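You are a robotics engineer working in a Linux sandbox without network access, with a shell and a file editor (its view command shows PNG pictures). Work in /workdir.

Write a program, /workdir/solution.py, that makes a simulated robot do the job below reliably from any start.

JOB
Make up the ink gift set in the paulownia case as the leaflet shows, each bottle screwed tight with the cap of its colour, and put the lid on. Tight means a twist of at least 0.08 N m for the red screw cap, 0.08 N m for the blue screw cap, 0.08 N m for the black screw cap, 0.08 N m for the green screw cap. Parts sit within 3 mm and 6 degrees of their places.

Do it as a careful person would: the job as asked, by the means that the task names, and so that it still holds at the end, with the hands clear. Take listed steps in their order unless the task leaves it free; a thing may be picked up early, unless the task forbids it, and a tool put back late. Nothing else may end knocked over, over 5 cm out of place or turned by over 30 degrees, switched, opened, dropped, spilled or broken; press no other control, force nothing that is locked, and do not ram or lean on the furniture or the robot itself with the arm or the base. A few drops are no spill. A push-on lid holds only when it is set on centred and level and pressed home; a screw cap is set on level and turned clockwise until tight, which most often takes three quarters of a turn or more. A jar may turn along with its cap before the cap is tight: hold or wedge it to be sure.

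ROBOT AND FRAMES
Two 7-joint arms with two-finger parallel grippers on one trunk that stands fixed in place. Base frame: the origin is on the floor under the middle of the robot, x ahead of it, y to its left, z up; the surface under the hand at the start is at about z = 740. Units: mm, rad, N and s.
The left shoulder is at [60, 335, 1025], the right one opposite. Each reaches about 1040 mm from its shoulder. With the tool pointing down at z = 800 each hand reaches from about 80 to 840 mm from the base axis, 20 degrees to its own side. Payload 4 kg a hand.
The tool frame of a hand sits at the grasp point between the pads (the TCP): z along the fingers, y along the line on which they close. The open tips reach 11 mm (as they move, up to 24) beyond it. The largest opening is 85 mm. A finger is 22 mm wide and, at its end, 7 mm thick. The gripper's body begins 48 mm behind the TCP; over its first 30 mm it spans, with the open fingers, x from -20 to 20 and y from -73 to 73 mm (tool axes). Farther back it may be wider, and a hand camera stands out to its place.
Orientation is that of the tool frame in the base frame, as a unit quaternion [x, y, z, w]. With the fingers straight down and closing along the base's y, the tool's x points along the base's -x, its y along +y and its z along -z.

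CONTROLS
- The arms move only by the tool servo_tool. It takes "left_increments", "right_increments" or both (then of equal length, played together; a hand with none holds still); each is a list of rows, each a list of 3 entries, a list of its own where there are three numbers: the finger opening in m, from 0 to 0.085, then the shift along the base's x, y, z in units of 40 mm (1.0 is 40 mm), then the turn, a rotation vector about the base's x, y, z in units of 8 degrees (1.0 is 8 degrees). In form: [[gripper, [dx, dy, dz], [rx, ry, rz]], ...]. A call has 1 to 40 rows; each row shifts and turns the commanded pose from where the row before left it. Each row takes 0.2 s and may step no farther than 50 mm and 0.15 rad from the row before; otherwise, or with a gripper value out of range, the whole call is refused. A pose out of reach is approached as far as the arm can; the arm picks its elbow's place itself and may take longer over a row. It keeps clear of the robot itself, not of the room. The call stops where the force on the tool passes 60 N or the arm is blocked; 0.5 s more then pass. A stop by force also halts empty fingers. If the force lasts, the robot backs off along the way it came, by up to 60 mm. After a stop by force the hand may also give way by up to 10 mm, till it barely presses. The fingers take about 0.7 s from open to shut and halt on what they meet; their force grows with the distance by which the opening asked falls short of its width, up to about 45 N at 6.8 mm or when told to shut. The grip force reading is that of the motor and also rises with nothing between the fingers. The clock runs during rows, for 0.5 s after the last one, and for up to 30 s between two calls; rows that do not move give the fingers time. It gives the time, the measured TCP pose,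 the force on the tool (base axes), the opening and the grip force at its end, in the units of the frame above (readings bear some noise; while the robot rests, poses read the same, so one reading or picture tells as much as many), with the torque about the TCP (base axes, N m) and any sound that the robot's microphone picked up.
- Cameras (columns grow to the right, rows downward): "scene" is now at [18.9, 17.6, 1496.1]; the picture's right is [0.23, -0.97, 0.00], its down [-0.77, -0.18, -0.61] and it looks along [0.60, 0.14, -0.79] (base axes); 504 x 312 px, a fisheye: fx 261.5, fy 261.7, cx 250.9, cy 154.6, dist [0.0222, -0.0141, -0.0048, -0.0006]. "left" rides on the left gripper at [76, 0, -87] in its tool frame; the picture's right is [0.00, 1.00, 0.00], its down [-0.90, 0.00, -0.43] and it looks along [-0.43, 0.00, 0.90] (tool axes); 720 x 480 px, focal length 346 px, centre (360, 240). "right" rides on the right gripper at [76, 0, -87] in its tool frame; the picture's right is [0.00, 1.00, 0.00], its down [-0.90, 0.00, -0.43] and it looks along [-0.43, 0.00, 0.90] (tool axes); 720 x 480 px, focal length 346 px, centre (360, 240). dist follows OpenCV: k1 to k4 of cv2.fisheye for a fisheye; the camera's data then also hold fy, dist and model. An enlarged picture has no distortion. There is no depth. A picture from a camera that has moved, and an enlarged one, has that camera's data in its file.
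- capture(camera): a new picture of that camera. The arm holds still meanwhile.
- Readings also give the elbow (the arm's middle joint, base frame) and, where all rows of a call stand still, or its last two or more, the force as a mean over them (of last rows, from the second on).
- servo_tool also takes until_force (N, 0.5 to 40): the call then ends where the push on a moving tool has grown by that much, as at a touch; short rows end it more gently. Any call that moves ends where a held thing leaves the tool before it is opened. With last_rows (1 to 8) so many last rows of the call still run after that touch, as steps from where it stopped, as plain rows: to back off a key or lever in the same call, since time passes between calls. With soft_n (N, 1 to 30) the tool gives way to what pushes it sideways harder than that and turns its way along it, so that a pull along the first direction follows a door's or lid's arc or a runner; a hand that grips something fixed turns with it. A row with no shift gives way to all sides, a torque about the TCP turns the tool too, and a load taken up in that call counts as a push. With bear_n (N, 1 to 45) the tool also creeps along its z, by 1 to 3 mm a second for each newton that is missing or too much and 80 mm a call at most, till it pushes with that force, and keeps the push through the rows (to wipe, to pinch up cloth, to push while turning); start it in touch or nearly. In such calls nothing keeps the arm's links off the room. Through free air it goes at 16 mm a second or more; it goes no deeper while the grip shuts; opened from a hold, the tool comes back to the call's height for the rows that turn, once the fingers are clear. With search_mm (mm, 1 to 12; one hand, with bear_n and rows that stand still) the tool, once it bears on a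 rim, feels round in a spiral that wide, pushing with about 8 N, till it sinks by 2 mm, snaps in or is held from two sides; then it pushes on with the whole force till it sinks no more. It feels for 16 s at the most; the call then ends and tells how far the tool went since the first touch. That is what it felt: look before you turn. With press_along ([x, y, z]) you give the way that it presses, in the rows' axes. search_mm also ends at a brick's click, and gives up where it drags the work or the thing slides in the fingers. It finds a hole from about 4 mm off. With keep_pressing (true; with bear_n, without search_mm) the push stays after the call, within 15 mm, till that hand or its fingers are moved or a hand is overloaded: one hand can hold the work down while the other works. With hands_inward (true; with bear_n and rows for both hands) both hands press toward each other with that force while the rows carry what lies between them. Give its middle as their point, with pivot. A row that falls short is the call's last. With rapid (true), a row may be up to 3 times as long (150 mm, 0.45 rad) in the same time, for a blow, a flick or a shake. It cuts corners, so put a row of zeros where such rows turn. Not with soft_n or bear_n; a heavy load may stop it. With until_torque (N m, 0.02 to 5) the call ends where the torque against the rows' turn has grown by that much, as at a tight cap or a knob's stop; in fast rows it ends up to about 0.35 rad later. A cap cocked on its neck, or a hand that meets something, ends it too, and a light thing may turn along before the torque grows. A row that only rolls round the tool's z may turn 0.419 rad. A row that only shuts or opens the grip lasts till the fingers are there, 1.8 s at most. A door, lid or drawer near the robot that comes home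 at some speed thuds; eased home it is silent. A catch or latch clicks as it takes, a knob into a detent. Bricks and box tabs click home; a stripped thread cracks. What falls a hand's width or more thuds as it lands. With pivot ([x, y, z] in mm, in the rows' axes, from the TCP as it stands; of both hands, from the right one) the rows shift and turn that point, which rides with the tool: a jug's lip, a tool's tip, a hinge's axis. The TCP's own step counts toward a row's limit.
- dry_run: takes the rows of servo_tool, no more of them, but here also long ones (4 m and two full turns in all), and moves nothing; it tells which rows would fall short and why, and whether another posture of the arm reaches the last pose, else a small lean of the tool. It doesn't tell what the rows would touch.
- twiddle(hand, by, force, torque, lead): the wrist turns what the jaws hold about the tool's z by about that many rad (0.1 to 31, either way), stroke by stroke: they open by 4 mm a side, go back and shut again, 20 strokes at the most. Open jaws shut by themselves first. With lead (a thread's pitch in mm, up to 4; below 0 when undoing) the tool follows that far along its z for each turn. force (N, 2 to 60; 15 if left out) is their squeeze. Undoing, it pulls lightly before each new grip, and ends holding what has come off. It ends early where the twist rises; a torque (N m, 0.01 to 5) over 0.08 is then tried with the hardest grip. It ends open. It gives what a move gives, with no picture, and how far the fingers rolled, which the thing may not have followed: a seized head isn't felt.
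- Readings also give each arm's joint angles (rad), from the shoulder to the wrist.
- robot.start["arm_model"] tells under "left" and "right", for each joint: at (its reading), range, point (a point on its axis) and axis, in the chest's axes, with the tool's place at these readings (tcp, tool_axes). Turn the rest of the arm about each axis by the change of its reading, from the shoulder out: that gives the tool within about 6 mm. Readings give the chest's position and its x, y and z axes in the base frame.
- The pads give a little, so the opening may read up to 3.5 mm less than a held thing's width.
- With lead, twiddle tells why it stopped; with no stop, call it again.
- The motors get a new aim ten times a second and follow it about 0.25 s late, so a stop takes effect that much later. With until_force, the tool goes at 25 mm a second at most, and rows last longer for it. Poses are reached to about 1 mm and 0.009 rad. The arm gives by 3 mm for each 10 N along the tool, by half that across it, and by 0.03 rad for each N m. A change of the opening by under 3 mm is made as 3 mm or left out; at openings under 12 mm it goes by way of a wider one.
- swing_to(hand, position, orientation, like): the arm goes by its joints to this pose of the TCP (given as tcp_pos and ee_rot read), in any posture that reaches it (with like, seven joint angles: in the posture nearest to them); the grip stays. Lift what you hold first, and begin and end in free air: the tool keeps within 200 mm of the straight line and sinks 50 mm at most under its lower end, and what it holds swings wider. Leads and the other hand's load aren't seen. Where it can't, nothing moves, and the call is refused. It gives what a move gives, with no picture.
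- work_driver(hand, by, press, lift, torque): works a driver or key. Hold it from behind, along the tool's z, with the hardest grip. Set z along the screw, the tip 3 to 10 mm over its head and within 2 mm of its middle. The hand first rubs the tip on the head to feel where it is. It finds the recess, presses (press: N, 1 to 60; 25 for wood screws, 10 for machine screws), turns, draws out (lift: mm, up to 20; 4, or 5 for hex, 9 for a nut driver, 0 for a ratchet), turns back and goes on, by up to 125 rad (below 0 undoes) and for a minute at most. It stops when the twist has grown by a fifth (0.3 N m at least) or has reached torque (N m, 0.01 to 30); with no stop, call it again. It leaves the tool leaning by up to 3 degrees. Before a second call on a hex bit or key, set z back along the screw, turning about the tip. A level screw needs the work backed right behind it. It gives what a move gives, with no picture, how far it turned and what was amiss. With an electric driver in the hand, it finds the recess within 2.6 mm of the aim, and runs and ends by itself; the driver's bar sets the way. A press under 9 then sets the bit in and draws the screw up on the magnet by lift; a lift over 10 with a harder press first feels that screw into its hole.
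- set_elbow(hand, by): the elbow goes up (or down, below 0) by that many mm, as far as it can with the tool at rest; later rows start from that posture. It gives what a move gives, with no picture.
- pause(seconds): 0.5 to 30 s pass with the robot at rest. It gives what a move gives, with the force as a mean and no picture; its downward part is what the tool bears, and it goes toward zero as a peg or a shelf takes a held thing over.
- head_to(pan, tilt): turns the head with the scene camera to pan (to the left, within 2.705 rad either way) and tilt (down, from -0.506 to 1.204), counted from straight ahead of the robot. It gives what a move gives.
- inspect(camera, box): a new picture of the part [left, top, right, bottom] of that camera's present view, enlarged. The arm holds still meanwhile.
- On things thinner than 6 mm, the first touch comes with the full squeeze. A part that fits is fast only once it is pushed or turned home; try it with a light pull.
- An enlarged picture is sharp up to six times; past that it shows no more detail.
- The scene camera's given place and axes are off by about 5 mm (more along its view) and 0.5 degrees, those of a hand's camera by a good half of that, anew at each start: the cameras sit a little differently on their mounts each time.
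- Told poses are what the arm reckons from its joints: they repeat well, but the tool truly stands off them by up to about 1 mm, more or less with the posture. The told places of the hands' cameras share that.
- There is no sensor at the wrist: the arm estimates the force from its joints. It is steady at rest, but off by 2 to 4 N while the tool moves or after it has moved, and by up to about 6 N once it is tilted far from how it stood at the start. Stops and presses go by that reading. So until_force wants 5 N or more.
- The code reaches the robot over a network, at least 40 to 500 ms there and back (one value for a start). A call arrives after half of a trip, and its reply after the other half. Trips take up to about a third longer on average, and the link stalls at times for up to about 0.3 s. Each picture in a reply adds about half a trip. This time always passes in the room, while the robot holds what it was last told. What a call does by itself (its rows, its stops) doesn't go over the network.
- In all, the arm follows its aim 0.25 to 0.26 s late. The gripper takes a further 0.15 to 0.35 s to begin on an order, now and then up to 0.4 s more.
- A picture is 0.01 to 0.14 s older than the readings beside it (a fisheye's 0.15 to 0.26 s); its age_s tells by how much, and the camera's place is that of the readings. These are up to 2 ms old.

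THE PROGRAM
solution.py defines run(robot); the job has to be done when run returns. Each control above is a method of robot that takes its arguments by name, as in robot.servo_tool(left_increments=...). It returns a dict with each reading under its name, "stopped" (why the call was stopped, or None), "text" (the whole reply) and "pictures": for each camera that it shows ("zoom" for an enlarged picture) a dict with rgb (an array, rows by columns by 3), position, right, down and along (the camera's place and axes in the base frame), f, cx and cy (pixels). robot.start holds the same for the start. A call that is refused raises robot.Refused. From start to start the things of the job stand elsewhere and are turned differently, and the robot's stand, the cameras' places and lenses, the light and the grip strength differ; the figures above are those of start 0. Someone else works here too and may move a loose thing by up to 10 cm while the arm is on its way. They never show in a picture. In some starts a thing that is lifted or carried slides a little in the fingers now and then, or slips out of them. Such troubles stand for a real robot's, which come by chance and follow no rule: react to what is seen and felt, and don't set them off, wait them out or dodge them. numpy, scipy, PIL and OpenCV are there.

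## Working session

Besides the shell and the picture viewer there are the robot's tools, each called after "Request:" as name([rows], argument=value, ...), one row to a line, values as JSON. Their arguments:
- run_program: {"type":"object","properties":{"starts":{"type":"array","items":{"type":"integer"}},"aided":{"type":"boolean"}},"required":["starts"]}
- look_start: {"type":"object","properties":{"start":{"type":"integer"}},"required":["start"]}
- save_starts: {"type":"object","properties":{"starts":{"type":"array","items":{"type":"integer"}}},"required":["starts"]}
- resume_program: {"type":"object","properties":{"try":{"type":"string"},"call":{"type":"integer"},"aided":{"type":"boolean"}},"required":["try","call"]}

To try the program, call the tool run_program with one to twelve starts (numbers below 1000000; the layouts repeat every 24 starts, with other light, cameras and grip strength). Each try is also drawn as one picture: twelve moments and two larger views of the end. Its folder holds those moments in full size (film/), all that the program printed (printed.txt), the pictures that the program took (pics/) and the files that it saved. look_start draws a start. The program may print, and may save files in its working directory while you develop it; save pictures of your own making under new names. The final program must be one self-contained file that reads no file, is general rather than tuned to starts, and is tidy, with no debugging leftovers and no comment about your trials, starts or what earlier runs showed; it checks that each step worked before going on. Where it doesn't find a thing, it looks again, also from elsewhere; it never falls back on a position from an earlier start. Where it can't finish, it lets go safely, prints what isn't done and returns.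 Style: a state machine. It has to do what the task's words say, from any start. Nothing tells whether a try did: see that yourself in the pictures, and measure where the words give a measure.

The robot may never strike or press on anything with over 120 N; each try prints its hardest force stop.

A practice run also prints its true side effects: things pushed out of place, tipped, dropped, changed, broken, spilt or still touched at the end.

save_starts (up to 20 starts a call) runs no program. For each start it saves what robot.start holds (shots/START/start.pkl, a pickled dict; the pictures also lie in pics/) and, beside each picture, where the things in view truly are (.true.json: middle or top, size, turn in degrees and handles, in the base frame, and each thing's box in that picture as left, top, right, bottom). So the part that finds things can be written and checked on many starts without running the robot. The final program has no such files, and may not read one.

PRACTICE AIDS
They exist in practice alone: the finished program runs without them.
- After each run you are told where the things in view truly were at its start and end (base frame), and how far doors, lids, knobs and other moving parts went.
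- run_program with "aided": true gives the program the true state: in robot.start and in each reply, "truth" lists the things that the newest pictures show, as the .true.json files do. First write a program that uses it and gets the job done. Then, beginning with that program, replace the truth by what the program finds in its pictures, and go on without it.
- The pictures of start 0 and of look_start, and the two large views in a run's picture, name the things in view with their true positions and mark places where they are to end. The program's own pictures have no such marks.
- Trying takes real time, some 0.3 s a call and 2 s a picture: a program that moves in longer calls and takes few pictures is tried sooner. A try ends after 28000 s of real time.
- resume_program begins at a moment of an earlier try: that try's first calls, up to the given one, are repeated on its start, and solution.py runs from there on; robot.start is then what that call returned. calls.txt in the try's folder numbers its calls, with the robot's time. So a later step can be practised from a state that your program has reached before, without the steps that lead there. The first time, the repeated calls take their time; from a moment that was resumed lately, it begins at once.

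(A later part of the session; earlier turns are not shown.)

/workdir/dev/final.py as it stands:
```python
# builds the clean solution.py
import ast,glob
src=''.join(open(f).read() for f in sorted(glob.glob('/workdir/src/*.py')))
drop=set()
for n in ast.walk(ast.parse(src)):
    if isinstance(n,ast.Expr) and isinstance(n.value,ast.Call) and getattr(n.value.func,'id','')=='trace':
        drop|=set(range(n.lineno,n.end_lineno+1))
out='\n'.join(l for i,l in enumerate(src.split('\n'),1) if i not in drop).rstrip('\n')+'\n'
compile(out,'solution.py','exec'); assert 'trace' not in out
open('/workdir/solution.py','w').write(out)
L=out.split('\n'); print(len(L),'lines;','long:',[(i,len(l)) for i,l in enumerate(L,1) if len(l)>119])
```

Request:
run_program(starts=[36,37,38,39,40,41,42,43,44,45,46,47], aided=true)

```text
start 36: the program ran to its end; ended at 516 s after 253 calls; force stops 0; side effects: none; picture: runs/026_start36/film.png
truly, at the start (base frame, mm): long divider middle [737.0, 438.0, 763.0], turned -87.0 degrees; short divider middle [689.0, 525.0, 763.0], turned 3.0 degrees; short divider middle [692.0, 466.0, 763.0], turned 3.0 degrees; short divider middle [694.0, 406.0, 763.0], turned 3.0 degrees; short divider middle [697.0, 346.0, 763.0], turned 3.0 degrees; square red ink bottle middle [772.0, 140.0, 765.0], turned -135.0 degrees; square blue ink bottle middle [573.0, 379.0, 765.0], turned 33.0 degrees; square black ink bottle middle [576.0, 276.0, 765.0], turned 55.0 degrees; square green ink bottle middle [546.0, 584.0, 765.0], turned -51.0 degrees; porcelain rinse cup middle [335.0, -321.0, 764.0], turned -98.0 degrees; flocked pen bed middle [566.0, -211.0, 752.0], turned -63.0 degrees; gift glass pen middle [663.0, 88.0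, 757.0], turned -84.0 degrees; paulownia case lid middle [720.0, -213.0, 766.0], turned 91.0 degrees; red screw cap middle [454.0, -43.0, 748.0], turned -52.0 degrees; blue screw cap middle [806.0, -200.0, 748.0], turned 100.0 degrees; black screw cap middle [438.0, 96.0, 748.0], turned -93.0 degrees
truly, at the end (base frame, mm): long divider middle [555.0, 100.0, 760.0], turned -90.0 degrees; square red ink bottle middle [772.0, 140.0, 765.0], turned -135.0 degrees; square blue ink bottle middle [573.0, 379.0, 765.0], turned 33.0 degrees; square black ink bottle middle [576.0, 276.0, 765.0], turned 55.0 degrees; square green ink bottle middle [546.0, 584.0, 765.0], turned -51.0 degrees; porcelain rinse cup middle [335.0, -321.0, 764.0], turned -98.0 degrees; flocked pen bed middle [575.0, 100.0, 757.0], turned -90.0 degrees; gift glass pen middle [574.0, 101.0, 767.0], turned 6.0 degrees; paulownia case lid middle [720.0, -213.0, 766.0], turned 91.0 degrees; red screw cap middle [454.0, -43.0, 748.0], turned -52.0 degrees; black screw cap middle [438.0, 96.0, 748.0], turned -93.0 degrees; green screw cap middle [730.0, 62.0, 748.0], turned 54.0 degrees
The long divider slipped out of the fingers during PRESENT.
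The pen bed slipped out of the fingers during PRESENT.
The pen slipped out of the fingers during PRESENT.
Not done: short divider 1, short divider 2, short divider 3, short divider 4, red bottle, blue bottle, black bottle, green bottle, red cap, blue cap, black cap, green cap, cup, lid

start 37: the program ran to its end; ended at 816 s after 362 calls; force stops 0; side effects: none; picture: runs/026_start37/film.png
truly, at the start (base frame, mm): long divider middle [742.0, 349.0, 763.0], turned -86.0 degrees; short divider middle [692.0, 436.0, 763.0], turned 4.0 degrees; short divider middle [700.0, 316.0, 763.0], turned 4.0 degrees; short divider middle [704.0, 256.0, 763.0], turned 4.0 degrees; square red ink bottle middle [597.0, 276.0, 765.0], turned 163.0 degrees; square blue ink bottle middle [390.0, -34.0, 765.0], turned 103.0 degrees; square black ink bottle middle [666.0, 121.0, 765.0], turned -20.0 degrees; square green ink bottle middle [418.0, 316.0, 765.0], turned 38.0 degrees; porcelain rinse cup middle [431.0, -240.0, 764.0], turned 133.0 degrees; flocked pen bed middle [449.0, -327.0, 752.0], turned 8.0 degrees; gift glass pen middle [705.0, -48.0, 757.0], turned -59.0 degrees; paulownia case lid middle [701.0, -422.0, 766.0], turned 106.0 degrees; red screw cap middle [536.0, -218.0, 748.0], turned 34.0 degrees; blue screw cap middle [463.0, 65.0, 748.0], turned -162.0 degrees; black screw cap middle [329.0, -400.0, 748.0], turned 138.0 degrees; green screw cap middle [648.0, -252.0, 748.0], turned -98.0 degrees
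truly, at the end (base frame, mm): long divider middle [555.0, 0.0, 760.0], turned -90.0 degrees; square red ink bottle middle [597.0, 276.0, 765.0], turned 163.0 degrees; square blue ink bottle middle [390.0, -34.0, 765.0], turned 103.0 degrees; square black ink bottle middle [666.0, 121.0, 765.0], turned -20.0 degrees; square green ink bottle middle [418.0, 316.0, 765.0], turned 38.0 degrees; porcelain rinse cup middle [431.0, -240.0, 764.0], turned 133.0 degrees; flocked pen bed middle [574.0, 1.0, 757.0], turned -90.0 degrees; gift glass pen middle [573.0, 2.0, 767.0], turned -2.0 degrees; paulownia case lid middle [701.0, -422.0, 766.0], turned 106.0 degrees; red screw cap middle [554.0, -210.0, 748.0], turned 31.0 degrees; blue screw cap middle [463.0, 65.0, 748.0], turned -162.0 degrees; black screw cap middle [329.0, -400.0, 748.0], turned 138.0 degrees
The long divider slipped out of the fingers during PRESENT.
The pen bed slipped out of the fingers during PRESENT.
The pen slipped out of the fingers during PRESENT.
Not done: short divider 1, short divider 2, short divider 3, short divider 4, red bottle, blue bottle, black bottle, green bottle, red cap, blue cap, black cap, green cap, cup, lid

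start 38: the program ran to its end; ended at 913 s after 355 calls; force stops 0; side effects: none; picture: runs/026_start38/film.png
truly, at the start (base frame, mm): long divider middle [707.0, 279.0, 763.0], turned -103.0 degrees; short divider middle [684.0, 377.0, 763.0], turned -13.0 degrees; short divider middle [671.0, 319.0, 763.0], turned -13.0 degrees; short divider middle [657.0, 260.0, 763.0], turned -13.0 degrees; short divider middle [643.0, 202.0, 763.0], turned -13.0 degrees; square red ink bottle middle [494.0, 298.0, 765.0], turned -142.0 degrees; square blue ink bottle middle [317.0, 257.0, 765.0], turned -49.0 degrees; square black ink bottle middle [522.0, 213.0, 765.0], turned -128.0 degrees; square green ink bottle middle [431.0, 65.0, 765.0], turned -62.0 degrees; porcelain rinse cup middle [480.0, -335.0, 764.0], turned 108.0 degrees; flocked pen bed middle [555.0, -419.0, 752.0], turned -84.0 degrees; gift glass pen middle [670.0, -99.0, 757.0], turned -83.0 degrees; paulownia case lid middle [684.0, -347.0, 766.0], turned -83.0 degrees; red screw cap middle [431.0, -472.0, 748.0], turned 0.0 degrees; blue screw cap middle [450.0, -154.0, 748.0], turned 122.0 degrees; black screw cap middle [789.0, -320.0, 748.0], turned -139.0 degrees
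truly, at the end (base frame, mm): long divider middle [561.0, 1.0, 760.0], turned -94.0 degrees; short divider middle [684.0, 377.0, 763.0], turned -13.0 degrees; short divider middle [671.0, 319.0, 763.0], turned -13.0 degrees; short divider middle [643.0, 202.0, 763.0], turned -13.0 degrees; square red ink bottle middle [494.0, 298.0, 765.0], turned -142.0 degrees; square blue ink bottle middle [317.0, 257.0, 765.0], turned -49.0 degrees; square black ink bottle middle [522.0, 213.0, 765.0], turned -128.0 degrees; square green ink bottle middle [431.0, 65.0, 765.0], turned -62.0 degrees; porcelain rinse cup middle [480.0, -335.0, 764.0], turned 108.0 degrees; flocked pen bed middle [581.0, -1.0, 757.0], turned -93.0 degrees; gift glass pen middle [581.0, -8.0, 767.0], turned 175.0 degrees; paulownia case lid middle [684.0, -347.0, 766.0], turned -83.0 degrees; red screw cap middle [431.0, -472.0, 748.0], turned 0.0 degrees; blue screw cap middle [450.0, -154.0, 748.0], turned 122.0 degrees; green screw cap middle [539.0, -254.0, 748.0], turned -59.0 degrees
The long divider slipped out of the fingers during PRESENT.
The pen bed slipped out of the fingers during PRESENT.
The pen slipped out of the fingers during PRESENT.
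The pen isn't seen where it was expected.
The pen isn't seen where it was expected.
The pen isn't seen where it was expected.
The pen isn't seen where it was expected.
Not done: short divider 1, short divider 2, short divider 3, short divider 4, pen, red bottle, blue bottle, black bottle, green bottle, red cap, blue cap, black cap, green cap, cup, lid

start 39: the program ran to its end; ended at 783 s after 322 calls; force stops 0; side effects: none; picture: runs/026_start39/film.png
truly, at the start (base frame, mm): long divider middle [720.0, 259.0, 763.0], turned -81.0 degrees; short divider middle [663.0, 341.0, 763.0], turned 9.0 degrees; short divider middle [672.0, 282.0, 763.0], turned 9.0 degrees; short divider middle [681.0, 223.0, 763.0], turned 9.0 degrees; short divider middle [690.0, 163.0, 763.0], turned 9.0 degrees; square red ink bottle middle [811.0, 287.0, 765.0], turned 151.0 degrees; square blue ink bottle middle [668.0, 12.0, 765.0], turned 174.0 degrees; square black ink bottle middle [582.0, 209.0, 765.0], turned -77.0 degrees; square green ink bottle middle [448.0, 213.0, 765.0], turned 120.0 degrees; porcelain rinse cup middle [396.0, -195.0, 764.0], turned -27.0 degrees; flocked pen bed middle [603.0, -460.0, 752.0], turned 85.0 degrees; gift glass pen middle [701.0, -146.0, 757.0], turned -65.0 degrees; paulownia case lid middle [787.0, -515.0, 766.0], turned 47.0 degrees; red screw cap middle [698.0, -258.0, 748.0], turned -18.0 degrees; blue screw cap middle [497.0, -381.0, 748.0], turned -58.0 degrees; black screw cap middle [526.0, -503.0, 748.0], turned 29.0 degrees
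truly, at the end (base frame, mm): long divider middle [555.0, -101.0, 760.0], turned -90.0 degrees; square red ink bottle middle [811.0, 287.0, 765.0], turned 151.0 degrees; square blue ink bottle middle [668.0, 12.0, 765.0], turned 174.0 degrees; square black ink bottle middle [582.0, 209.0, 765.0], turned -77.0 degrees; square green ink bottle middle [448.0, 213.0, 765.0], turned 120.0 degrees; porcelain rinse cup middle [396.0, -195.0, 764.0], turned -27.0 degrees; flocked pen bed middle [574.0, -101.0, 757.0], turned -90.0 degrees; gift glass pen middle [575.0, -97.0, 769.0], turned 1.0 degrees; paulownia case lid middle [787.0, -515.0, 766.0], turned 47.0 degrees; red screw cap middle [698.0, -258.0, 748.0], turned -18.0 degrees; blue screw cap middle [497.0, -381.0, 748.0], turned -58.0 degrees; black screw cap middle [526.0, -503.0, 748.0], turned 29.0 degrees; green screw cap middle [558.0, -294.0, 748.0], turned -51.0 degrees
The long divider slipped out of the fingers during PRESENT.
The pen bed slipped out of the fingers during PRESENT.
The pen slipped out of the fingers during PRESENT.
Not done: short divider 1, short divider 2, short divider 3, short divider 4, red bottle, blue bottle, black bottle, green bottle, red cap, blue cap, black cap, green cap, cup, lid

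start 40: the program ran to its end; ended at 832 s after 348 calls; force stops 0; side effects: none; picture: runs/026_start40/film.png
truly, at the start (base frame, mm): long divider middle [766.0, 251.0, 763.0], turned -88.0 degrees; short divider middle [719.0, 340.0, 763.0], turned 2.0 degrees; short divider middle [723.0, 220.0, 763.0], turned 2.0 degrees; short divider middle [725.0, 160.0, 763.0], turned 2.0 degrees; square red ink bottle middle [689.0, 456.0, 765.0], turned -115.0 degrees; square blue ink bottle middle [429.0, 36.0, 765.0], turned -20.0 degrees; square black ink bottle middle [569.0, 458.0, 765.0], turned 65.0 degrees; square green ink bottle middle [474.0, 470.0, 765.0], turned -105.0 degrees; porcelain rinse cup middle [532.0, -243.0, 764.0], turned -111.0 degrees; flocked pen bed middle [612.0, -226.0, 752.0], turned -99.0 degrees; gift glass pen middle [745.0, -37.0, 757.0], turned -99.0 degrees; paulownia case lid middle [819.0, -281.0, 766.0], turned -7.0 degrees; red screw cap middle [596.0, -378.0, 748.0], turned 109.0 degrees; blue screw cap middle [493.0, 11.0, 748.0], turned 148.0 degrees; black screw cap middle [426.0, -39.0, 748.0], turned -146.0 degrees; paulownia case middle [600.0, 50.0, 758.0], turned -90.0 degrees
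truly, at the end (base frame, mm): long divider middle [604.0, 51.0, 760.0], turned 90.0 degrees; short divider middle [721.0, 280.0, 763.0], turned 2.0 degrees; short divider middle [723.0, 220.0, 763.0], turned 2.0 degrees; short divider middle [725.0, 160.0, 763.0], turned 2.0 degrees; square red ink bottle middle [689.0, 456.0, 765.0], turned -115.0 degrees; square blue ink bottle middle [429.0, 36.0, 765.0], turned -20.0 degrees; square black ink bottle middle [569.0, 458.0, 765.0], turned 65.0 degrees; square green ink bottle middle [474.0, 470.0, 765.0], turned -105.0 degrees; porcelain rinse cup middle [532.0, -243.0, 764.0], turned -111.0 degrees; flocked pen bed middle [624.0, 50.0, 757.0], turned -90.0 degrees; gift glass pen middle [624.0, 53.0, 767.0], turned 2.0 degrees; paulownia case lid middle [819.0, -281.0, 766.0], turned -7.0 degrees; red screw cap middle [596.0, -378.0, 748.0], turned 109.0 degrees; blue screw cap middle [493.0, 11.0, 748.0], turned 148.0 degrees; black screw cap middle [426.0, -39.0, 748.0], turned -146.0 degrees; green screw cap middle [687.0, -54.0, 748.0], turned 150.0 degrees
The long divider slipped out of the fingers during PRESENT.
The pen bed slipped out of the fingers during PRESENT.
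The pen bed slipped out of the fingers during GRASP.
The pen slipped out of the fingers during PRESENT.
Not done: short divider 1, short divider 2, short divider 3, short divider 4, red bottle, blue bottle, black bottle, green bottle, red cap, blue cap, black cap, green cap, cup, lid

start 41: the program ran to its end; ended at 1179 s after 453 calls; force stops 0; side effects: none; picture: runs/026_start41/film.png
truly, at the start (base frame, mm): long divider middle [740.0, 236.0, 763.0], turned -90.0 degrees; short divider middle [696.0, 326.0, 763.0], turned 0.0 degrees; short divider middle [696.0, 266.0, 763.0], turned 0.0 degrees; short divider middle [697.0, 206.0, 763.0], turned 0.0 degrees; short divider middle [697.0, 146.0, 763.0], turned 0.0 degrees; square red ink bottle middle [609.0, 484.0, 765.0], turned -22.0 degrees; square blue ink bottle middle [406.0, 310.0, 765.0], turned -168.0 degrees; square black ink bottle middle [543.0, 361.0, 765.0], turned 133.0 degrees; square green ink bottle middle [545.0, 214.0, 765.0], turned -69.0 degrees; porcelain rinse cup middle [740.0, -33.0, 764.0], turned 127.0 degrees; flocked pen bed middle [594.0, -338.0, 752.0], turned -91.0 degrees; gift glass pen middle [646.0, -32.0, 757.0], turned -101.0 degrees; paulownia case lid middle [704.0, -320.0, 766.0], turned 90.0 degrees; red screw cap middle [439.0, -167.0, 748.0], turned 129.0 degrees; blue screw cap middle [503.0, -299.0, 748.0], turned -20.0 degrees; black screw cap middle [386.0, -327.0, 748.0], turned 7.0 degrees
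truly, at the end (base frame, mm): long divider middle [546.0, 31.0, 760.0], turned -84.0 degrees; short divider middle [695.0, 326.0, 763.0], turned 1.0 degrees; short divider middle [696.0, 266.0, 763.0], turned 1.0 degrees; short divider middle [696.0, 206.0, 763.0], turned 1.0 degrees; short divider middle [697.0, 146.0, 763.0], turned 1.0 degrees; square red ink bottle middle [609.0, 484.0, 765.0], turned -22.0 degrees; square blue ink bottle middle [406.0, 310.0, 765.0], turned -168.0 degrees; square black ink bottle middle [543.0, 361.0, 765.0], turned 133.0 degrees; square green ink bottle middle [545.0, 214.0, 765.0], turned -69.0 degrees; porcelain rinse cup middle [740.0, -33.0, 764.0], turned 127.0 degrees; flocked pen bed middle [565.0, 34.0, 757.0], turned -84.0 degrees; gift glass pen middle [570.0, 75.0, 773.0], turned -82.0 degrees; paulownia case lid middle [704.0, -320.0, 766.0], turned 90.0 degrees; red screw cap middle [439.0, -167.0, 748.0], turned 129.0 degrees; blue screw cap middle [503.0, -299.0, 748.0], turned -20.0 degrees; black screw cap middle [386.0, -327.0, 748.0], turned 7.0 degrees
The long divider slipped out of the fingers during PRESENT.
The pen bed slipped out of the fingers during PRESENT.
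The pen slipped out of the fingers during PRESENT.
The pen isn't seen where it was expected.
The pen isn't seen where it was expected.
Not done: short divider 1, short divider 2, short divider 3, short divider 4, pen, red bottle, blue bottle, black bottle, green bottle, red cap, blue cap, black cap, green cap, cup, lid

start 42: the program ran to its end; ended at 1110 s after 426 calls; force stops 0; side effects: none; picture: runs/026_start42/film.png
truly, at the start (base frame, mm): long divider middle [771.0, 291.0, 763.0], turned -89.0 degrees; short divider middle [724.0, 380.0, 763.0], turned 1.0 degrees; short divider middle [726.0, 320.0, 763.0], turned 1.0 degrees; short divider middle [727.0, 260.0, 763.0], turned 1.0 degrees; short divider middle [729.0, 200.0, 763.0], turned 1.0 degrees; square red ink bottle middle [619.0, 278.0, 765.0], turned -39.0 degrees; square blue ink bottle middle [425.0, 117.0, 765.0], turned 93.0 degrees; square black ink bottle middle [750.0, 522.0, 765.0], turned 42.0 degrees; square green ink bottle middle [589.0, 488.0, 765.0], turned 16.0 degrees; porcelain rinse cup middle [792.0, -89.0, 764.0], turned 114.0 degrees; flocked pen bed middle [595.0, -451.0, 752.0], turned 93.0 degrees; gift glass pen middle [726.0, 49.0, 757.0], turned -57.0 degrees; paulownia case lid middle [771.0, -310.0, 766.0], turned -85.0 degrees; red screw cap middle [458.0, -128.0, 748.0], turned 52.0 degrees; blue screw cap middle [397.0, -211.0, 748.0], turned 71.0 degrees; black screw cap middle [512.0, -46.0, 748.0], turned 166.0 degrees
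truly, at the end (base frame, mm): long divider middle [604.0, 1.0, 760.0], turned -87.0 degrees; short divider middle [723.0, 380.0, 763.0], turned 1.0 degrees; short divider middle [725.0, 320.0, 763.0], turned 1.0 degrees; short divider middle [726.0, 260.0, 763.0], turned 1.0 degrees; short divider middle [728.0, 200.0, 763.0], turned 1.0 degrees; square red ink bottle middle [616.0, 277.0, 765.0], turned -39.0 degrees; square blue ink bottle middle [425.0, 117.0, 765.0], turned 93.0 degrees; square black ink bottle middle [750.0, 522.0, 765.0], turned 42.0 degrees; square green ink bottle middle [589.0, 488.0, 765.0], turned 16.0 degrees; porcelain rinse cup middle [792.0, -89.0, 764.0], turned 114.0 degrees; flocked pen bed middle [624.0, 1.0, 757.0], turned -87.0 degrees; gift glass pen middle [633.0, 28.0, 772.0], turned -84.0 degrees; paulownia case lid middle [771.0, -310.0, 766.0], turned -85.0 degrees; red screw cap middle [458.0, -128.0, 748.0], turned 52.0 degrees; blue screw cap middle [397.0, -211.0, 748.0], turned 71.0 degrees; black screw cap middle [512.0, -46.0, 748.0], turned 166.0 degrees
The long divider slipped out of the fingers during PRESENT.
The pen bed slipped out of the fingers during PRESENT.
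The pen slipped out of the fingers during PRESENT.
The pen isn't seen where it was expected.
The pen isn't seen where it was expected.
The pen isn't seen where it was expected.
Not done: short divider 1, short divider 2, short divider 3, short divider 4, pen, red bottle, blue bottle, black bottle, green bottle, red cap, blue cap, black cap, green cap, cup, lid

start 43: the program ran to its end; ended at 555 s after 247 calls; force stops 0; side effects: none; picture: runs/026_start43/film.png
truly, at the start (base frame, mm): long divider middle [786.0, 321.0, 763.0], turned -91.0 degrees; short divider middle [744.0, 412.0, 763.0], turned -1.0 degrees; short divider middle [742.0, 292.0, 763.0], turned -1.0 degrees; short divider middle [741.0, 232.0, 763.0], turned -1.0 degrees; square red ink bottle middle [376.0, 437.0, 765.0], turned 26.0 degrees; square blue ink bottle middle [754.0, 124.0, 765.0], turned -86.0 degrees; square black ink bottle middle [555.0, 360.0, 765.0], turned 129.0 degrees; square green ink bottle middle [650.0, 238.0, 765.0], turned -13.0 degrees; porcelain rinse cup middle [545.0, -273.0, 764.0], turned 46.0 degrees; flocked pen bed middle [412.0, -168.0, 752.0], turned -96.0 degrees; gift glass pen middle [705.0, -68.0, 757.0], turned -102.0 degrees; paulownia case lid middle [747.0, -386.0, 766.0], turned -156.0 degrees; red screw cap middle [435.0, -336.0, 748.0], turned -52.0 degrees; blue screw cap middle [771.0, -119.0, 748.0], turned -16.0 degrees; black screw cap middle [669.0, -240.0, 748.0], turned 178.0 degrees; green screw cap middle [740.0, -199.0, 748.0], turned 92.0 degrees
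truly, at the end (base frame, mm): long divider middle [605.0, 0.0, 760.0], turned -90.0 degrees; square red ink bottle middle [376.0, 437.0, 765.0], turned 26.0 degrees; square blue ink bottle middle [754.0, 124.0, 765.0], turned -86.0 degrees; square black ink bottle middle [555.0, 360.0, 765.0], turned 129.0 degrees; square green ink bottle middle [650.0, 238.0, 765.0], turned -13.0 degrees; porcelain rinse cup middle [545.0, -273.0, 764.0], turned 46.0 degrees; flocked pen bed middle [625.0, 0.0, 757.0], turned -89.0 degrees; gift glass pen middle [626.0, 3.0, 767.0], turned -90.0 degrees; paulownia case lid middle [747.0, -386.0, 766.0], turned -156.0 degrees; red screw cap middle [435.0, -336.0, 748.0], turned -52.0 degrees; blue screw cap middle [771.0, -119.0, 748.0], turned -16.0 degrees; black screw cap middle [669.0, -240.0, 748.0], turned 178.0 degrees; green screw cap middle [740.0, -199.0, 748.0], turned 92.0 degrees
The long divider slipped out of the fingers during PRESENT.
The pen bed slipped out of the fingers during PRESENT.
The pen slipped out of the fingers during PRESENT.
Not done: short divider 1, short divider 2, short divider 3, short divider 4, red bottle, blue bottle, black bottle, green bottle, red cap, blue cap, black cap, green cap, cup, lid

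start 44: the program ran to its end; ended at 772 s after 333 calls; force stops 0; side effects: none; picture: runs/026_start44/film.png
truly, at the start (base frame, mm): long divider middle [674.0, 340.0, 763.0], turned -82.0 degrees; short divider middle [618.0, 423.0, 763.0], turned 8.0 degrees; short divider middle [626.0, 364.0, 763.0], turned 8.0 degrees; short divider middle [634.0, 304.0, 763.0], turned 8.0 degrees; short divider middle [642.0, 245.0, 763.0], turned 8.0 degrees; square red ink bottle middle [780.0, 260.0, 765.0], turned -25.0 degrees; square blue ink bottle middle [448.0, 169.0, 765.0], turned -29.0 degrees; square black ink bottle middle [731.0, 120.0, 765.0], turned 87.0 degrees; square green ink bottle middle [433.0, 332.0, 765.0], turned 106.0 degrees; porcelain rinse cup middle [423.0, -181.0, 764.0], turned 103.0 degrees; flocked pen bed middle [524.0, -310.0, 752.0], turned -80.0 degrees; gift glass pen middle [692.0, 5.0, 757.0], turned -120.0 degrees; paulownia case lid middle [674.0, -287.0, 766.0], turned 90.0 degrees; red screw cap middle [436.0, 41.0, 748.0], turned 144.0 degrees; blue screw cap middle [441.0, -22.0, 748.0], turned 5.0 degrees; black screw cap middle [398.0, -84.0, 748.0], turned 17.0 degrees
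truly, at the end (base frame, mm): long divider middle [555.0, 0.0, 760.0], turned 90.0 degrees; square red ink bottle middle [780.0, 260.0, 765.0], turned -25.0 degrees; square blue ink bottle middle [448.0, 169.0, 765.0], turned -29.0 degrees; square black ink bottle middle [731.0, 120.0, 765.0], turned 87.0 degrees; square green ink bottle middle [433.0, 332.0, 765.0], turned 106.0 degrees; porcelain rinse cup middle [423.0, -181.0, 764.0], turned 103.0 degrees; flocked pen bed middle [574.0, -1.0, 757.0], turned -90.0 degrees; gift glass pen middle [575.0, 1.0, 767.0], turned 2.0 degrees; paulownia case lid middle [674.0, -287.0, 766.0], turned 90.0 degrees; red screw cap middle [436.0, 41.0, 748.0], turned 144.0 degrees; blue screw cap middle [441.0, -22.0, 748.0], turned 5.0 degrees; black screw cap middle [398.0, -84.0, 748.0], turned 17.0 degrees; divider holder middle [644.0, 336.0, 749.0], turned -83.0 degrees
The long divider slipped out of the fingers during PRESENT.
The pen bed slipped out of the fingers during PRESENT.
The pen slipped out of the fingers during PRESENT.
Not done: short divider 1, short divider 2, short divider 3, short divider 4, red bottle, blue bottle, black bottle, green bottle, red cap, blue cap, black cap, green cap, cup, lid

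start 45: the program ran to its end; ended at 754 s after 313 calls; force stops 0; side effects: none; picture: runs/026_start45/film.png
truly, at the start (base frame, mm): long divider middle [708.0, 285.0, 763.0], turned -83.0 degrees; short divider middle [661.0, 310.0, 763.0], turned 7.0 degrees; short divider middle [668.0, 250.0, 763.0], turned 7.0 degrees; short divider middle [676.0, 190.0, 763.0], turned 7.0 degrees; square red ink bottle middle [452.0, -105.0, 765.0], turned -15.0 degrees; square blue ink bottle middle [324.0, 306.0, 765.0], turned 35.0 degrees; square black ink bottle middle [434.0, 40.0, 765.0], turned 122.0 degrees; square green ink bottle middle [353.0, 121.0, 765.0], turned 170.0 degrees; porcelain rinse cup middle [277.0, -279.0, 764.0], turned 116.0 degrees; flocked pen bed middle [586.0, -353.0, 752.0], turned -84.0 degrees; gift glass pen middle [709.0, 2.0, 757.0], turned -80.0 degrees; paulownia case lid middle [688.0, -290.0, 766.0], turned -90.0 degrees; red screw cap middle [487.0, -352.0, 748.0], turned 12.0 degrees; blue screw cap middle [342.0, -185.0, 748.0], turned 116.0 degrees; black screw cap middle [469.0, -402.0, 748.0], turned 93.0 degrees; green screw cap middle [497.0, -252.0, 748.0], turned 119.0 degrees
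truly, at the end (base frame, mm): long divider middle [555.0, 0.0, 760.0], turned -90.0 degrees; short divider middle [653.0, 369.0, 763.0], turned 7.0 degrees; short divider middle [660.0, 309.0, 763.0], turned 7.0 degrees; short divider middle [668.0, 250.0, 763.0], turned 7.0 degrees; short divider middle [675.0, 190.0, 763.0], turned 7.0 degrees; square red ink bottle middle [452.0, -105.0, 765.0], turned -15.0 degrees; square blue ink bottle middle [324.0, 306.0, 765.0], turned 35.0 degrees; square black ink bottle middle [434.0, 40.0, 765.0], turned 122.0 degrees; square green ink bottle middle [353.0, 121.0, 765.0], turned 170.0 degrees; porcelain rinse cup middle [277.0, -279.0, 764.0], turned 116.0 degrees; flocked pen bed middle [575.0, -1.0, 757.0], turned -90.0 degrees; gift glass pen middle [575.0, 2.0, 767.0], turned -90.0 degrees; paulownia case lid middle [688.0, -290.0, 766.0], turned -90.0 degrees; red screw cap middle [487.0, -352.0, 748.0], turned 12.0 degrees; blue screw cap middle [342.0, -185.0, 748.0], turned 116.0 degrees; black screw cap middle [469.0, -402.0, 748.0], turned 93.0 degrees
The long divider slipped out of the fingers during PRESENT.
The pen bed slipped out of the fingers during PRESENT.
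The pen slipped out of the fingers during PRESENT.
Not done: short divider 1, short divider 2, short divider 3, short divider 4, red bottle, blue bottle, black bottle, green bottle, red cap, blue cap, black cap, green cap, cup, lid

start 46: the program ran to its end; ended at 1411 s after 526 calls; force stops 0; side effects: none; picture: runs/026_start46/film.png
truly, at the start (base frame, mm): long divider middle [802.0, 197.0, 763.0], turned -91.0 degrees; short divider middle [758.0, 168.0, 763.0], turned -1.0 degrees; short divider middle [757.0, 108.0, 763.0], turned -1.0 degrees; square red ink bottle middle [537.0, 275.0, 765.0], turned -106.0 degrees; square blue ink bottle middle [676.0, 448.0, 765.0], turned -85.0 degrees; square black ink bottle middle [434.0, 77.0, 765.0], turned 111.0 degrees; square green ink bottle middle [440.0, 253.0, 765.0], turned -82.0 degrees; porcelain rinse cup middle [662.0, -184.0, 764.0], turned -55.0 degrees; flocked pen bed middle [552.0, -280.0, 752.0], turned -94.0 degrees; gift glass pen middle [700.0, -42.0, 757.0], turned -107.0 degrees; paulownia case lid middle [798.0, -396.0, 766.0], turned -106.0 degrees; red screw cap middle [474.0, -351.0, 748.0], turned -175.0 degrees; blue screw cap middle [444.0, -221.0, 748.0], turned 131.0 degrees; black screw cap middle [622.0, -461.0, 748.0], turned -112.0 degrees; green screw cap middle [488.0, -55.0, 748.0], turned 42.0 degrees; paulownia case middle [600.0, 0.0, 758.0], turned -90.0 degrees
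truly, at the end (base frame, mm): long divider middle [693.0, 75.0, 743.0], turned -99.0 degrees; short divider middle [760.0, 288.0, 763.0], turned 0.0 degrees; short divider middle [760.0, 227.0, 763.0], turned 0.0 degrees; short divider middle [760.0, 167.0, 763.0], turned 0.0 degrees; short divider middle [760.0, 107.0, 763.0], turned 0.0 degrees; square red ink bottle middle [537.0, 275.0, 765.0], turned -106.0 degrees; square blue ink bottle middle [676.0, 448.0, 765.0], turned -85.0 degrees; square black ink bottle middle [434.0, 77.0, 765.0], turned 111.0 degrees; square green ink bottle middle [440.0, 253.0, 765.0], turned -82.0 degrees; porcelain rinse cup middle [662.0, -184.0, 764.0], turned -55.0 degrees; flocked pen bed middle [624.0, -1.0, 757.0], turned -90.0 degrees; gift glass pen middle [667.0, -19.0, 748.0], turned -175.0 degrees; paulownia case lid middle [798.0, -396.0, 766.0], turned -106.0 degrees; red screw cap middle [474.0, -351.0, 748.0], turned -175.0 degrees; blue screw cap middle [444.0, -221.0, 748.0], turned 131.0 degrees; black screw cap middle [622.0, -461.0, 748.0], turned -112.0 degrees
The long divider slipped out of the fingers during PRESENT.
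The long divider isn't seen where it was expected.
The long divider isn't seen where it was expected.
The long divider isn't seen where it was expected.
The long divider isn't seen where it was expected.
The pen bed slipped out of the fingers during PRESENT.
The pen slipped out of the fingers during PRESENT.
Not done: long divider, short divider 1, short divider 2, short divider 3, short divider 4, pen, red bottle, blue bottle, black bottle, green bottle, red cap, blue cap, black cap, green cap, cup, lid

start 47: the program ran to its end; ended at 594 s after 291 calls; force stops 0; side effects: none; picture: runs/026_start47/film.png
truly, at the start (base frame, mm): long divider middle [708.0, 314.0, 763.0], turned -115.0 degrees; short divider middle [706.0, 414.0, 763.0], turned -25.0 degrees; short divider middle [681.0, 360.0, 763.0], turned -25.0 degrees; short divider middle [655.0, 306.0, 763.0], turned -25.0 degrees; short divider middle [630.0, 251.0, 763.0], turned -25.0 degrees; square red ink bottle middle [484.0, 208.0, 765.0], turned 151.0 degrees; square blue ink bottle middle [478.0, -65.0, 765.0], turned 144.0 degrees; square black ink bottle middle [441.0, 358.0, 765.0], turned -119.0 degrees; square green ink bottle middle [455.0, 105.0, 765.0], turned 143.0 degrees; porcelain rinse cup middle [794.0, -80.0, 764.0], turned 32.0 degrees; flocked pen bed middle [633.0, -457.0, 752.0], turned -73.0 degrees; gift glass pen middle [707.0, 35.0, 757.0], turned -98.0 degrees; paulownia case lid middle [756.0, -360.0, 766.0], turned -91.0 degrees; red screw cap middle [702.0, -142.0, 748.0], turned 170.0 degrees; blue screw cap middle [409.0, -89.0, 748.0], turned -130.0 degrees; black screw cap middle [536.0, -218.0, 748.0], turned -91.0 degrees
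truly, at the end (base frame, mm): long divider middle [604.0, -50.0, 760.0], turned -90.0 degrees; short divider middle [707.0, 414.0, 763.0], turned -25.0 degrees; short divider middle [681.0, 360.0, 763.0], turned -25.0 degrees; short divider middle [655.0, 306.0, 763.0], turned -25.0 degrees; short divider middle [630.0, 251.0, 763.0], turned -25.0 degrees; square red ink bottle middle [484.0, 208.0, 765.0], turned 151.0 degrees; square blue ink bottle middle [478.0, -65.0, 765.0], turned 144.0 degrees; square black ink bottle middle [441.0, 358.0, 765.0], turned -119.0 degrees; square green ink bottle middle [455.0, 105.0, 765.0], turned 143.0 degrees; porcelain rinse cup middle [794.0, -80.0, 764.0], turned 32.0 degrees; flocked pen bed middle [624.0, -51.0, 757.0], turned -90.0 degrees; gift glass pen middle [623.0, -48.0, 767.0], turned -1.0 degrees; paulownia case lid middle [756.0, -360.0, 766.0], turned -91.0 degrees; red screw cap middle [702.0, -142.0, 748.0], turned 170.0 degrees; blue screw cap middle [409.0, -89.0, 748.0], turned -130.0 degrees; black screw cap middle [536.0, -218.0, 748.0], turned -91.0 degrees
The long divider slipped out of the fingers during PRESENT.
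The pen bed slipped out of the fingers during PRESENT.
The pen slipped out of the fingers during PRESENT.
Not done: short divider 1, short divider 2, short divider 3, short divider 4, red bottle, blue bottle, black bottle, green bottle, red cap, blue cap, black cap, green cap, cup, lid
```

```bash
cd /workdir && python3 dev/final.py && python3 dev/flow.py 026 | cut -c1-330; for k in 36 37 38 39 40 43 44 45 47; do echo -n "$k "; grep -h "   pen \[" runs/026_start$k/log.txt; done
```

```text
2147 lines; long: []
#### 026_start36
   long divider ok ;   pen bed ok ;
  * pen: exami@226 check

#### 026_start37
   long divider ok hand_ ;
  * pen bed: exami@155 grasp hand_ NOT TAKEN stage exami@205 grasp hand_ stage find grasp prese inser check
   pen ok ;
#### 026_start38
   long divider ok ;   pen bed ok ;
  * pen: exami@206 grasp NOT TAKEN exami@233 grasp nudge searc exami@261 grasp nudge searc exami@286 grasp nudge searc exami@311 grasp nudge searc exami@336 grasp nudge searc SKIPPED

#### 026_start39
   long divider ok ;   pen bed ok ;
  * pen: exami@219 grasp nudge exami@240 grasp stage exami@274 grasp prese inser check

#### 026_start40
   long divider ok hand_ ;
  * pen bed: exami@161 grasp SLIP exami@189 grasp prese inser check
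   pen ok ;
#### 026_start41
   long divider ok ;   pen bed ok ;
  * pen: exami@230 grasp nudge exami@257 grasp nudge exami@282 grasp nudge exami@307 grasp nudge exami@331 grasp nudge exami@351 grasp NOT TAKEN searc exami@385 grasp NOT TAKEN nudge exami@419 grasp NOT TAKEN searc exami@453 SKIPPED

#### 026_start42

  * long divider: exami@63 grasp nudge exami@88 grasp prese inser check
   pen bed ok ;
  * pen: exami@239 grasp nudge exami@264 grasp nudge exami@286 grasp nudge exami@309 grasp nudge exami@332 grasp nudge exami@355 grasp nudge searc exami@377 searc exami@401 searc exami@426 SKIPPED

#### 026_start43

  * long divider: exami@63 grasp nudge exami@84 grasp prese inser check
   pen bed ok ;
  * pen: exami@218 check

#### 026_start44
   long divider ok hand_ ;   pen bed ok ;
  * pen: exami@229 grasp nudge exami@257 grasp stage exami@284 grasp prese inser check

#### 026_start45
   long divider ok ;
  * pen bed: exami@146 check

  * pen: exami@188 grasp nudge exami@213 grasp nudge exami@235 grasp stage exami@265 grasp prese inser check

#### 026_start46

  * long divider: exami@65 grasp nudge exami@87 grasp NOT TAKEN searc find searc exami@133 grasp NOT TAKEN nudge exami@171 grasp nudge searc find searc exami@210 grasp nudge searc SKIPPED
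   pen bed ok ;
  * pen: exami@310 grasp nudge exami@335 grasp nudge exami@360 grasp nudge exami@387 grasp nudge exami@414 grasp nudge exami@441 grasp nudge exami@468 grasp nudge exami@495 grasp nudge exami@524 SKIPPED

#### 026_start47
   long divider ok ;   pen bed ok ;   pen ok ;
36    pen [-0.03 -1.00 0.00 -0.00 0.00 -2.00] 0.27
37    pen [-0.03 -2.00 0.00 0.00 0.00 -1.00] 0.28
38 39    pen [-2.51 -0.98 -0.00 0.00 0.00 -0.50] 0.26
40    pen [0.50 -0.01 0.00 0.00 0.00 -1.50] 0.30
43    pen [-0.49 1.00 0.00 0.00 0.00 -0.50] 0.30
44    pen [1.50 -0.04 0.00 0.00 -0.00 -1.50] 0.22
45    pen [1.01 0.47 0.00 -0.00 0.00 -1.50] 0.28
47    pen [-1.01 -1.49 0.00 -0.00 -0.00 -0.50] 0.32
```

```bash
cd /workdir && cat dev/exrec.py dev/t_exam.py | head -60; sed -n 30,60p dev/lib.py; grep -l "SLIP" runs/0{19,22,23}*/log.txt | while read f; do grep -B400 SLIP $f | grep -E "^==|SLIP" | grep -B1 SLIP | grep "^==" | cut -d' ' -f2-5; done | sed 's/ call.*//' | sort | uniq -c
```

```text
# the distinct drops of some runs, with the truth of the dropped part
exec(open('/workdir/dev/lib.py').read())
def scene_from(r):
    s=Scene()
    for t,(p,k) in zip(s.things,r['things']): t.pose=p
    for t,(p,k) in zip(s.things,r['things']):
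        if k: s.pack(t)
    return s,next(t for t in s.things if t.name==r['name'])
def true_of(r):
    s,part=scene_from(r); key=part.name.rstrip(' 1234').split()+(['glass'] if part.name=='pen' else [])
    T=[t for t in r['truth'] if all(k in t['name'] for k in key)]
    O=[carry(o.pose,o.shape.middle()) for o in s.things if o is not part and o.kind is part.kind and o.pose is not None and part.kind is SHORT_DIVIDER]
    T=[t for t in T if all(norm(o-t['centre'])>8 for o in O)] or T
    return min(T,key=lambda t:norm(t['centre']-r['guess'][:3,3]),default=None)
def drops(prefixes):
    out=[]
    for run in [os.path.basename(d) for a in prefixes for d in sorted(glob.glob(f'/workdir/runs/{a}*'))]:
        last=None
        for i,r in enumerate(records(run,('examine',))):
            t=r['T']=true_of(r); r['id']=f'{run[:3]}.{run[9:]}.{i}'
            if t is None or last and last[0]==r['name'] and norm(np.array(last[1])-t['centre'])<5: continue
            last=(r['name'],t['centre']); out.append(r)
    return out
def pick(id):
    a,b,i=id.split('.'); r=records(f'{a}_start{b}',('examine',))[int(i)]; r['T']=true_of(r); r['id']=id; return r
exec(open('/workdir/dev/exrec.py').read())
LOG=[]
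def trace(tag,*a):
    if tag=='examine': LOG.append((a[6],a[3],a[4],carry(a[2],a[0].shape.middle()),tilt_of(a[2])/DEG))
def one(r):
    LOG.clear()
    s,part=scene_from(r); t0=time.time(); vs=rviews(r)[:3]; ok=s.examine(part,[TableMap(v) for v in vs]); T=r['T']
    e=norm(carry(part.pose,part.shape.middle())-T['centre']); tilt=tilt_of(part.pose)/DEG; tt=T.get('tilt') or 0
    dt=abs(tilt-tt) if part.kind not in DIVIDERS else abs(abs(tilt-90)-abs(tt-90))
    if part.kind is PEN: dt=0
    good=ok and e<4 and dt<8
    return good,r['id'],part.pose if ok else None,f"{r['id']} {r['name']} {T['centre']} tilt {tt}: {'found' if ok else 'NONE'} err {e:.1f} tilt {tilt:.0f} moved {norm((T['centre']-r['guess'][:3,3])[:2]):.0f} {time.time()-t0:.0f}s"+('' if good else '\n      '+' | '.join('m%.2f s%.2f w%d e%.0f t%.0f'%(m,sh,w,norm(c-T['centre']),t) for m,sh,w,c,t in LOG[:6]))
A=sys.argv[1:]; R=[pick(a) for a in A] if '.' in A[0] else [r for r in drops(A) if r['name']!='pen' and os.environ.get('N','') in r['name']]
out=pmap(one,R)
for g,i,p,l in out:
    if not g: print('ok ' if g else 'BAD',l)
print(sum(o[0] for o in out),'of',len(out))
try: P=pickle.load(open('/workdir/dev/exposes.pkl','rb'))
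except Exception: P={}
P.update({i:p for g,i,p,l in out if g}); pickle.dump(P,open('/workdir/dev/exposes.pkl','wb'))
    if 'gift glass pen' in T: T['rest']=T['gift glass pen']@frame((-9,0,0)); T['rest'][2,3]=740
    return T
import pickle
def trace(*a): pass
def _shape(b,c):
    s=Shape(); s.boxes,s.cylinders=b,c; return s
def _solids(o): return [(_shape(b,c),p) for b,c,p in o]
def records(run,tags=None,name=''):
    out=[]; f=open(f'/workdir/runs/{run}/fits.pkl','rb'); last=None
    while True:
        try: r=pickle.load(f)
        except EOFError: break
        if tags and r['tag'] not in tags or name not in r['name']: continue
        key=(r['tag'],r['name'],r['views'][0][0])
        if key==last: out[-1]['poses'].append(r['pose']); continue
        last=key; r['run']=run; r['poses']=[r['pose']]; r['others']=_solids(r['others']); out.append(r)
    return out
@functools.lru_cache(None)
def picfiles(run):
    calls=[int(l.split()[0]) for l in open(f'/workdir/runs/{run}/calls.txt') if 'capture' in l or 'inspect' in l]
    fs=sorted((f for f in glob.glob(f'/workdir/runs/{run}/pics/*.png') if '/000_' not in f),key=lambda f:int(os.path.basename(f).split('_')[0]))
    assert len(fs)==len(calls),(len(fs),len(calls)); return dict(zip(calls,fs))
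def rviews(r):
    vs=[]
    for call,pose,h in r['views']:
        f=picfiles(r['run'])[call]
        v=View(load(f),np.eye(4),_solids(h)); v.pose=pose; v.file=f; vs.append(v)
        for i,(s,p) in enumerate(v.hiders):
            if len(s.boxes)>8: o=2*min(abs(s.boxes[0][:,1])); v.hiders[i]=((hand_shape if s.cylinders else gripper_shape)(o),p)
    return vs
def kind_of(name): return {t.name:t.kind for t in Scene().things}[name]
      1 FIND_CASE lid
      1 GRASP black bottle
      1 GRASP blue bottle
      3 GRASP lid
      1 GRASP short divider 1
      4 PRESENT black bottle
      5 PRESENT black cap
      4 PRESENT blue bottle
      6 PRESENT blue cap
     10 PRESENT cup
      8 PRESENT lid
     12 PRESENT long divider
     10 PRESENT pen
     14 PRESENT pen bed
      8 PRESENT red bottle
      4 PRESENT red cap
      5 PRESENT short divider 1
      7 PRESENT short divider 2
      6 PRESENT short divider 3
      6 PRESENT short divider 4
      1 RECOVER black bottle
      1 RECOVER blue bottle
      1 RECOVER green bottle
      1 RECOVER pen bed
      1 RECOVER short divider 1
      2 STAGE black bottle
      1 STAGE blue cap
      2 STAGE cup
      5 STAGE lid
```

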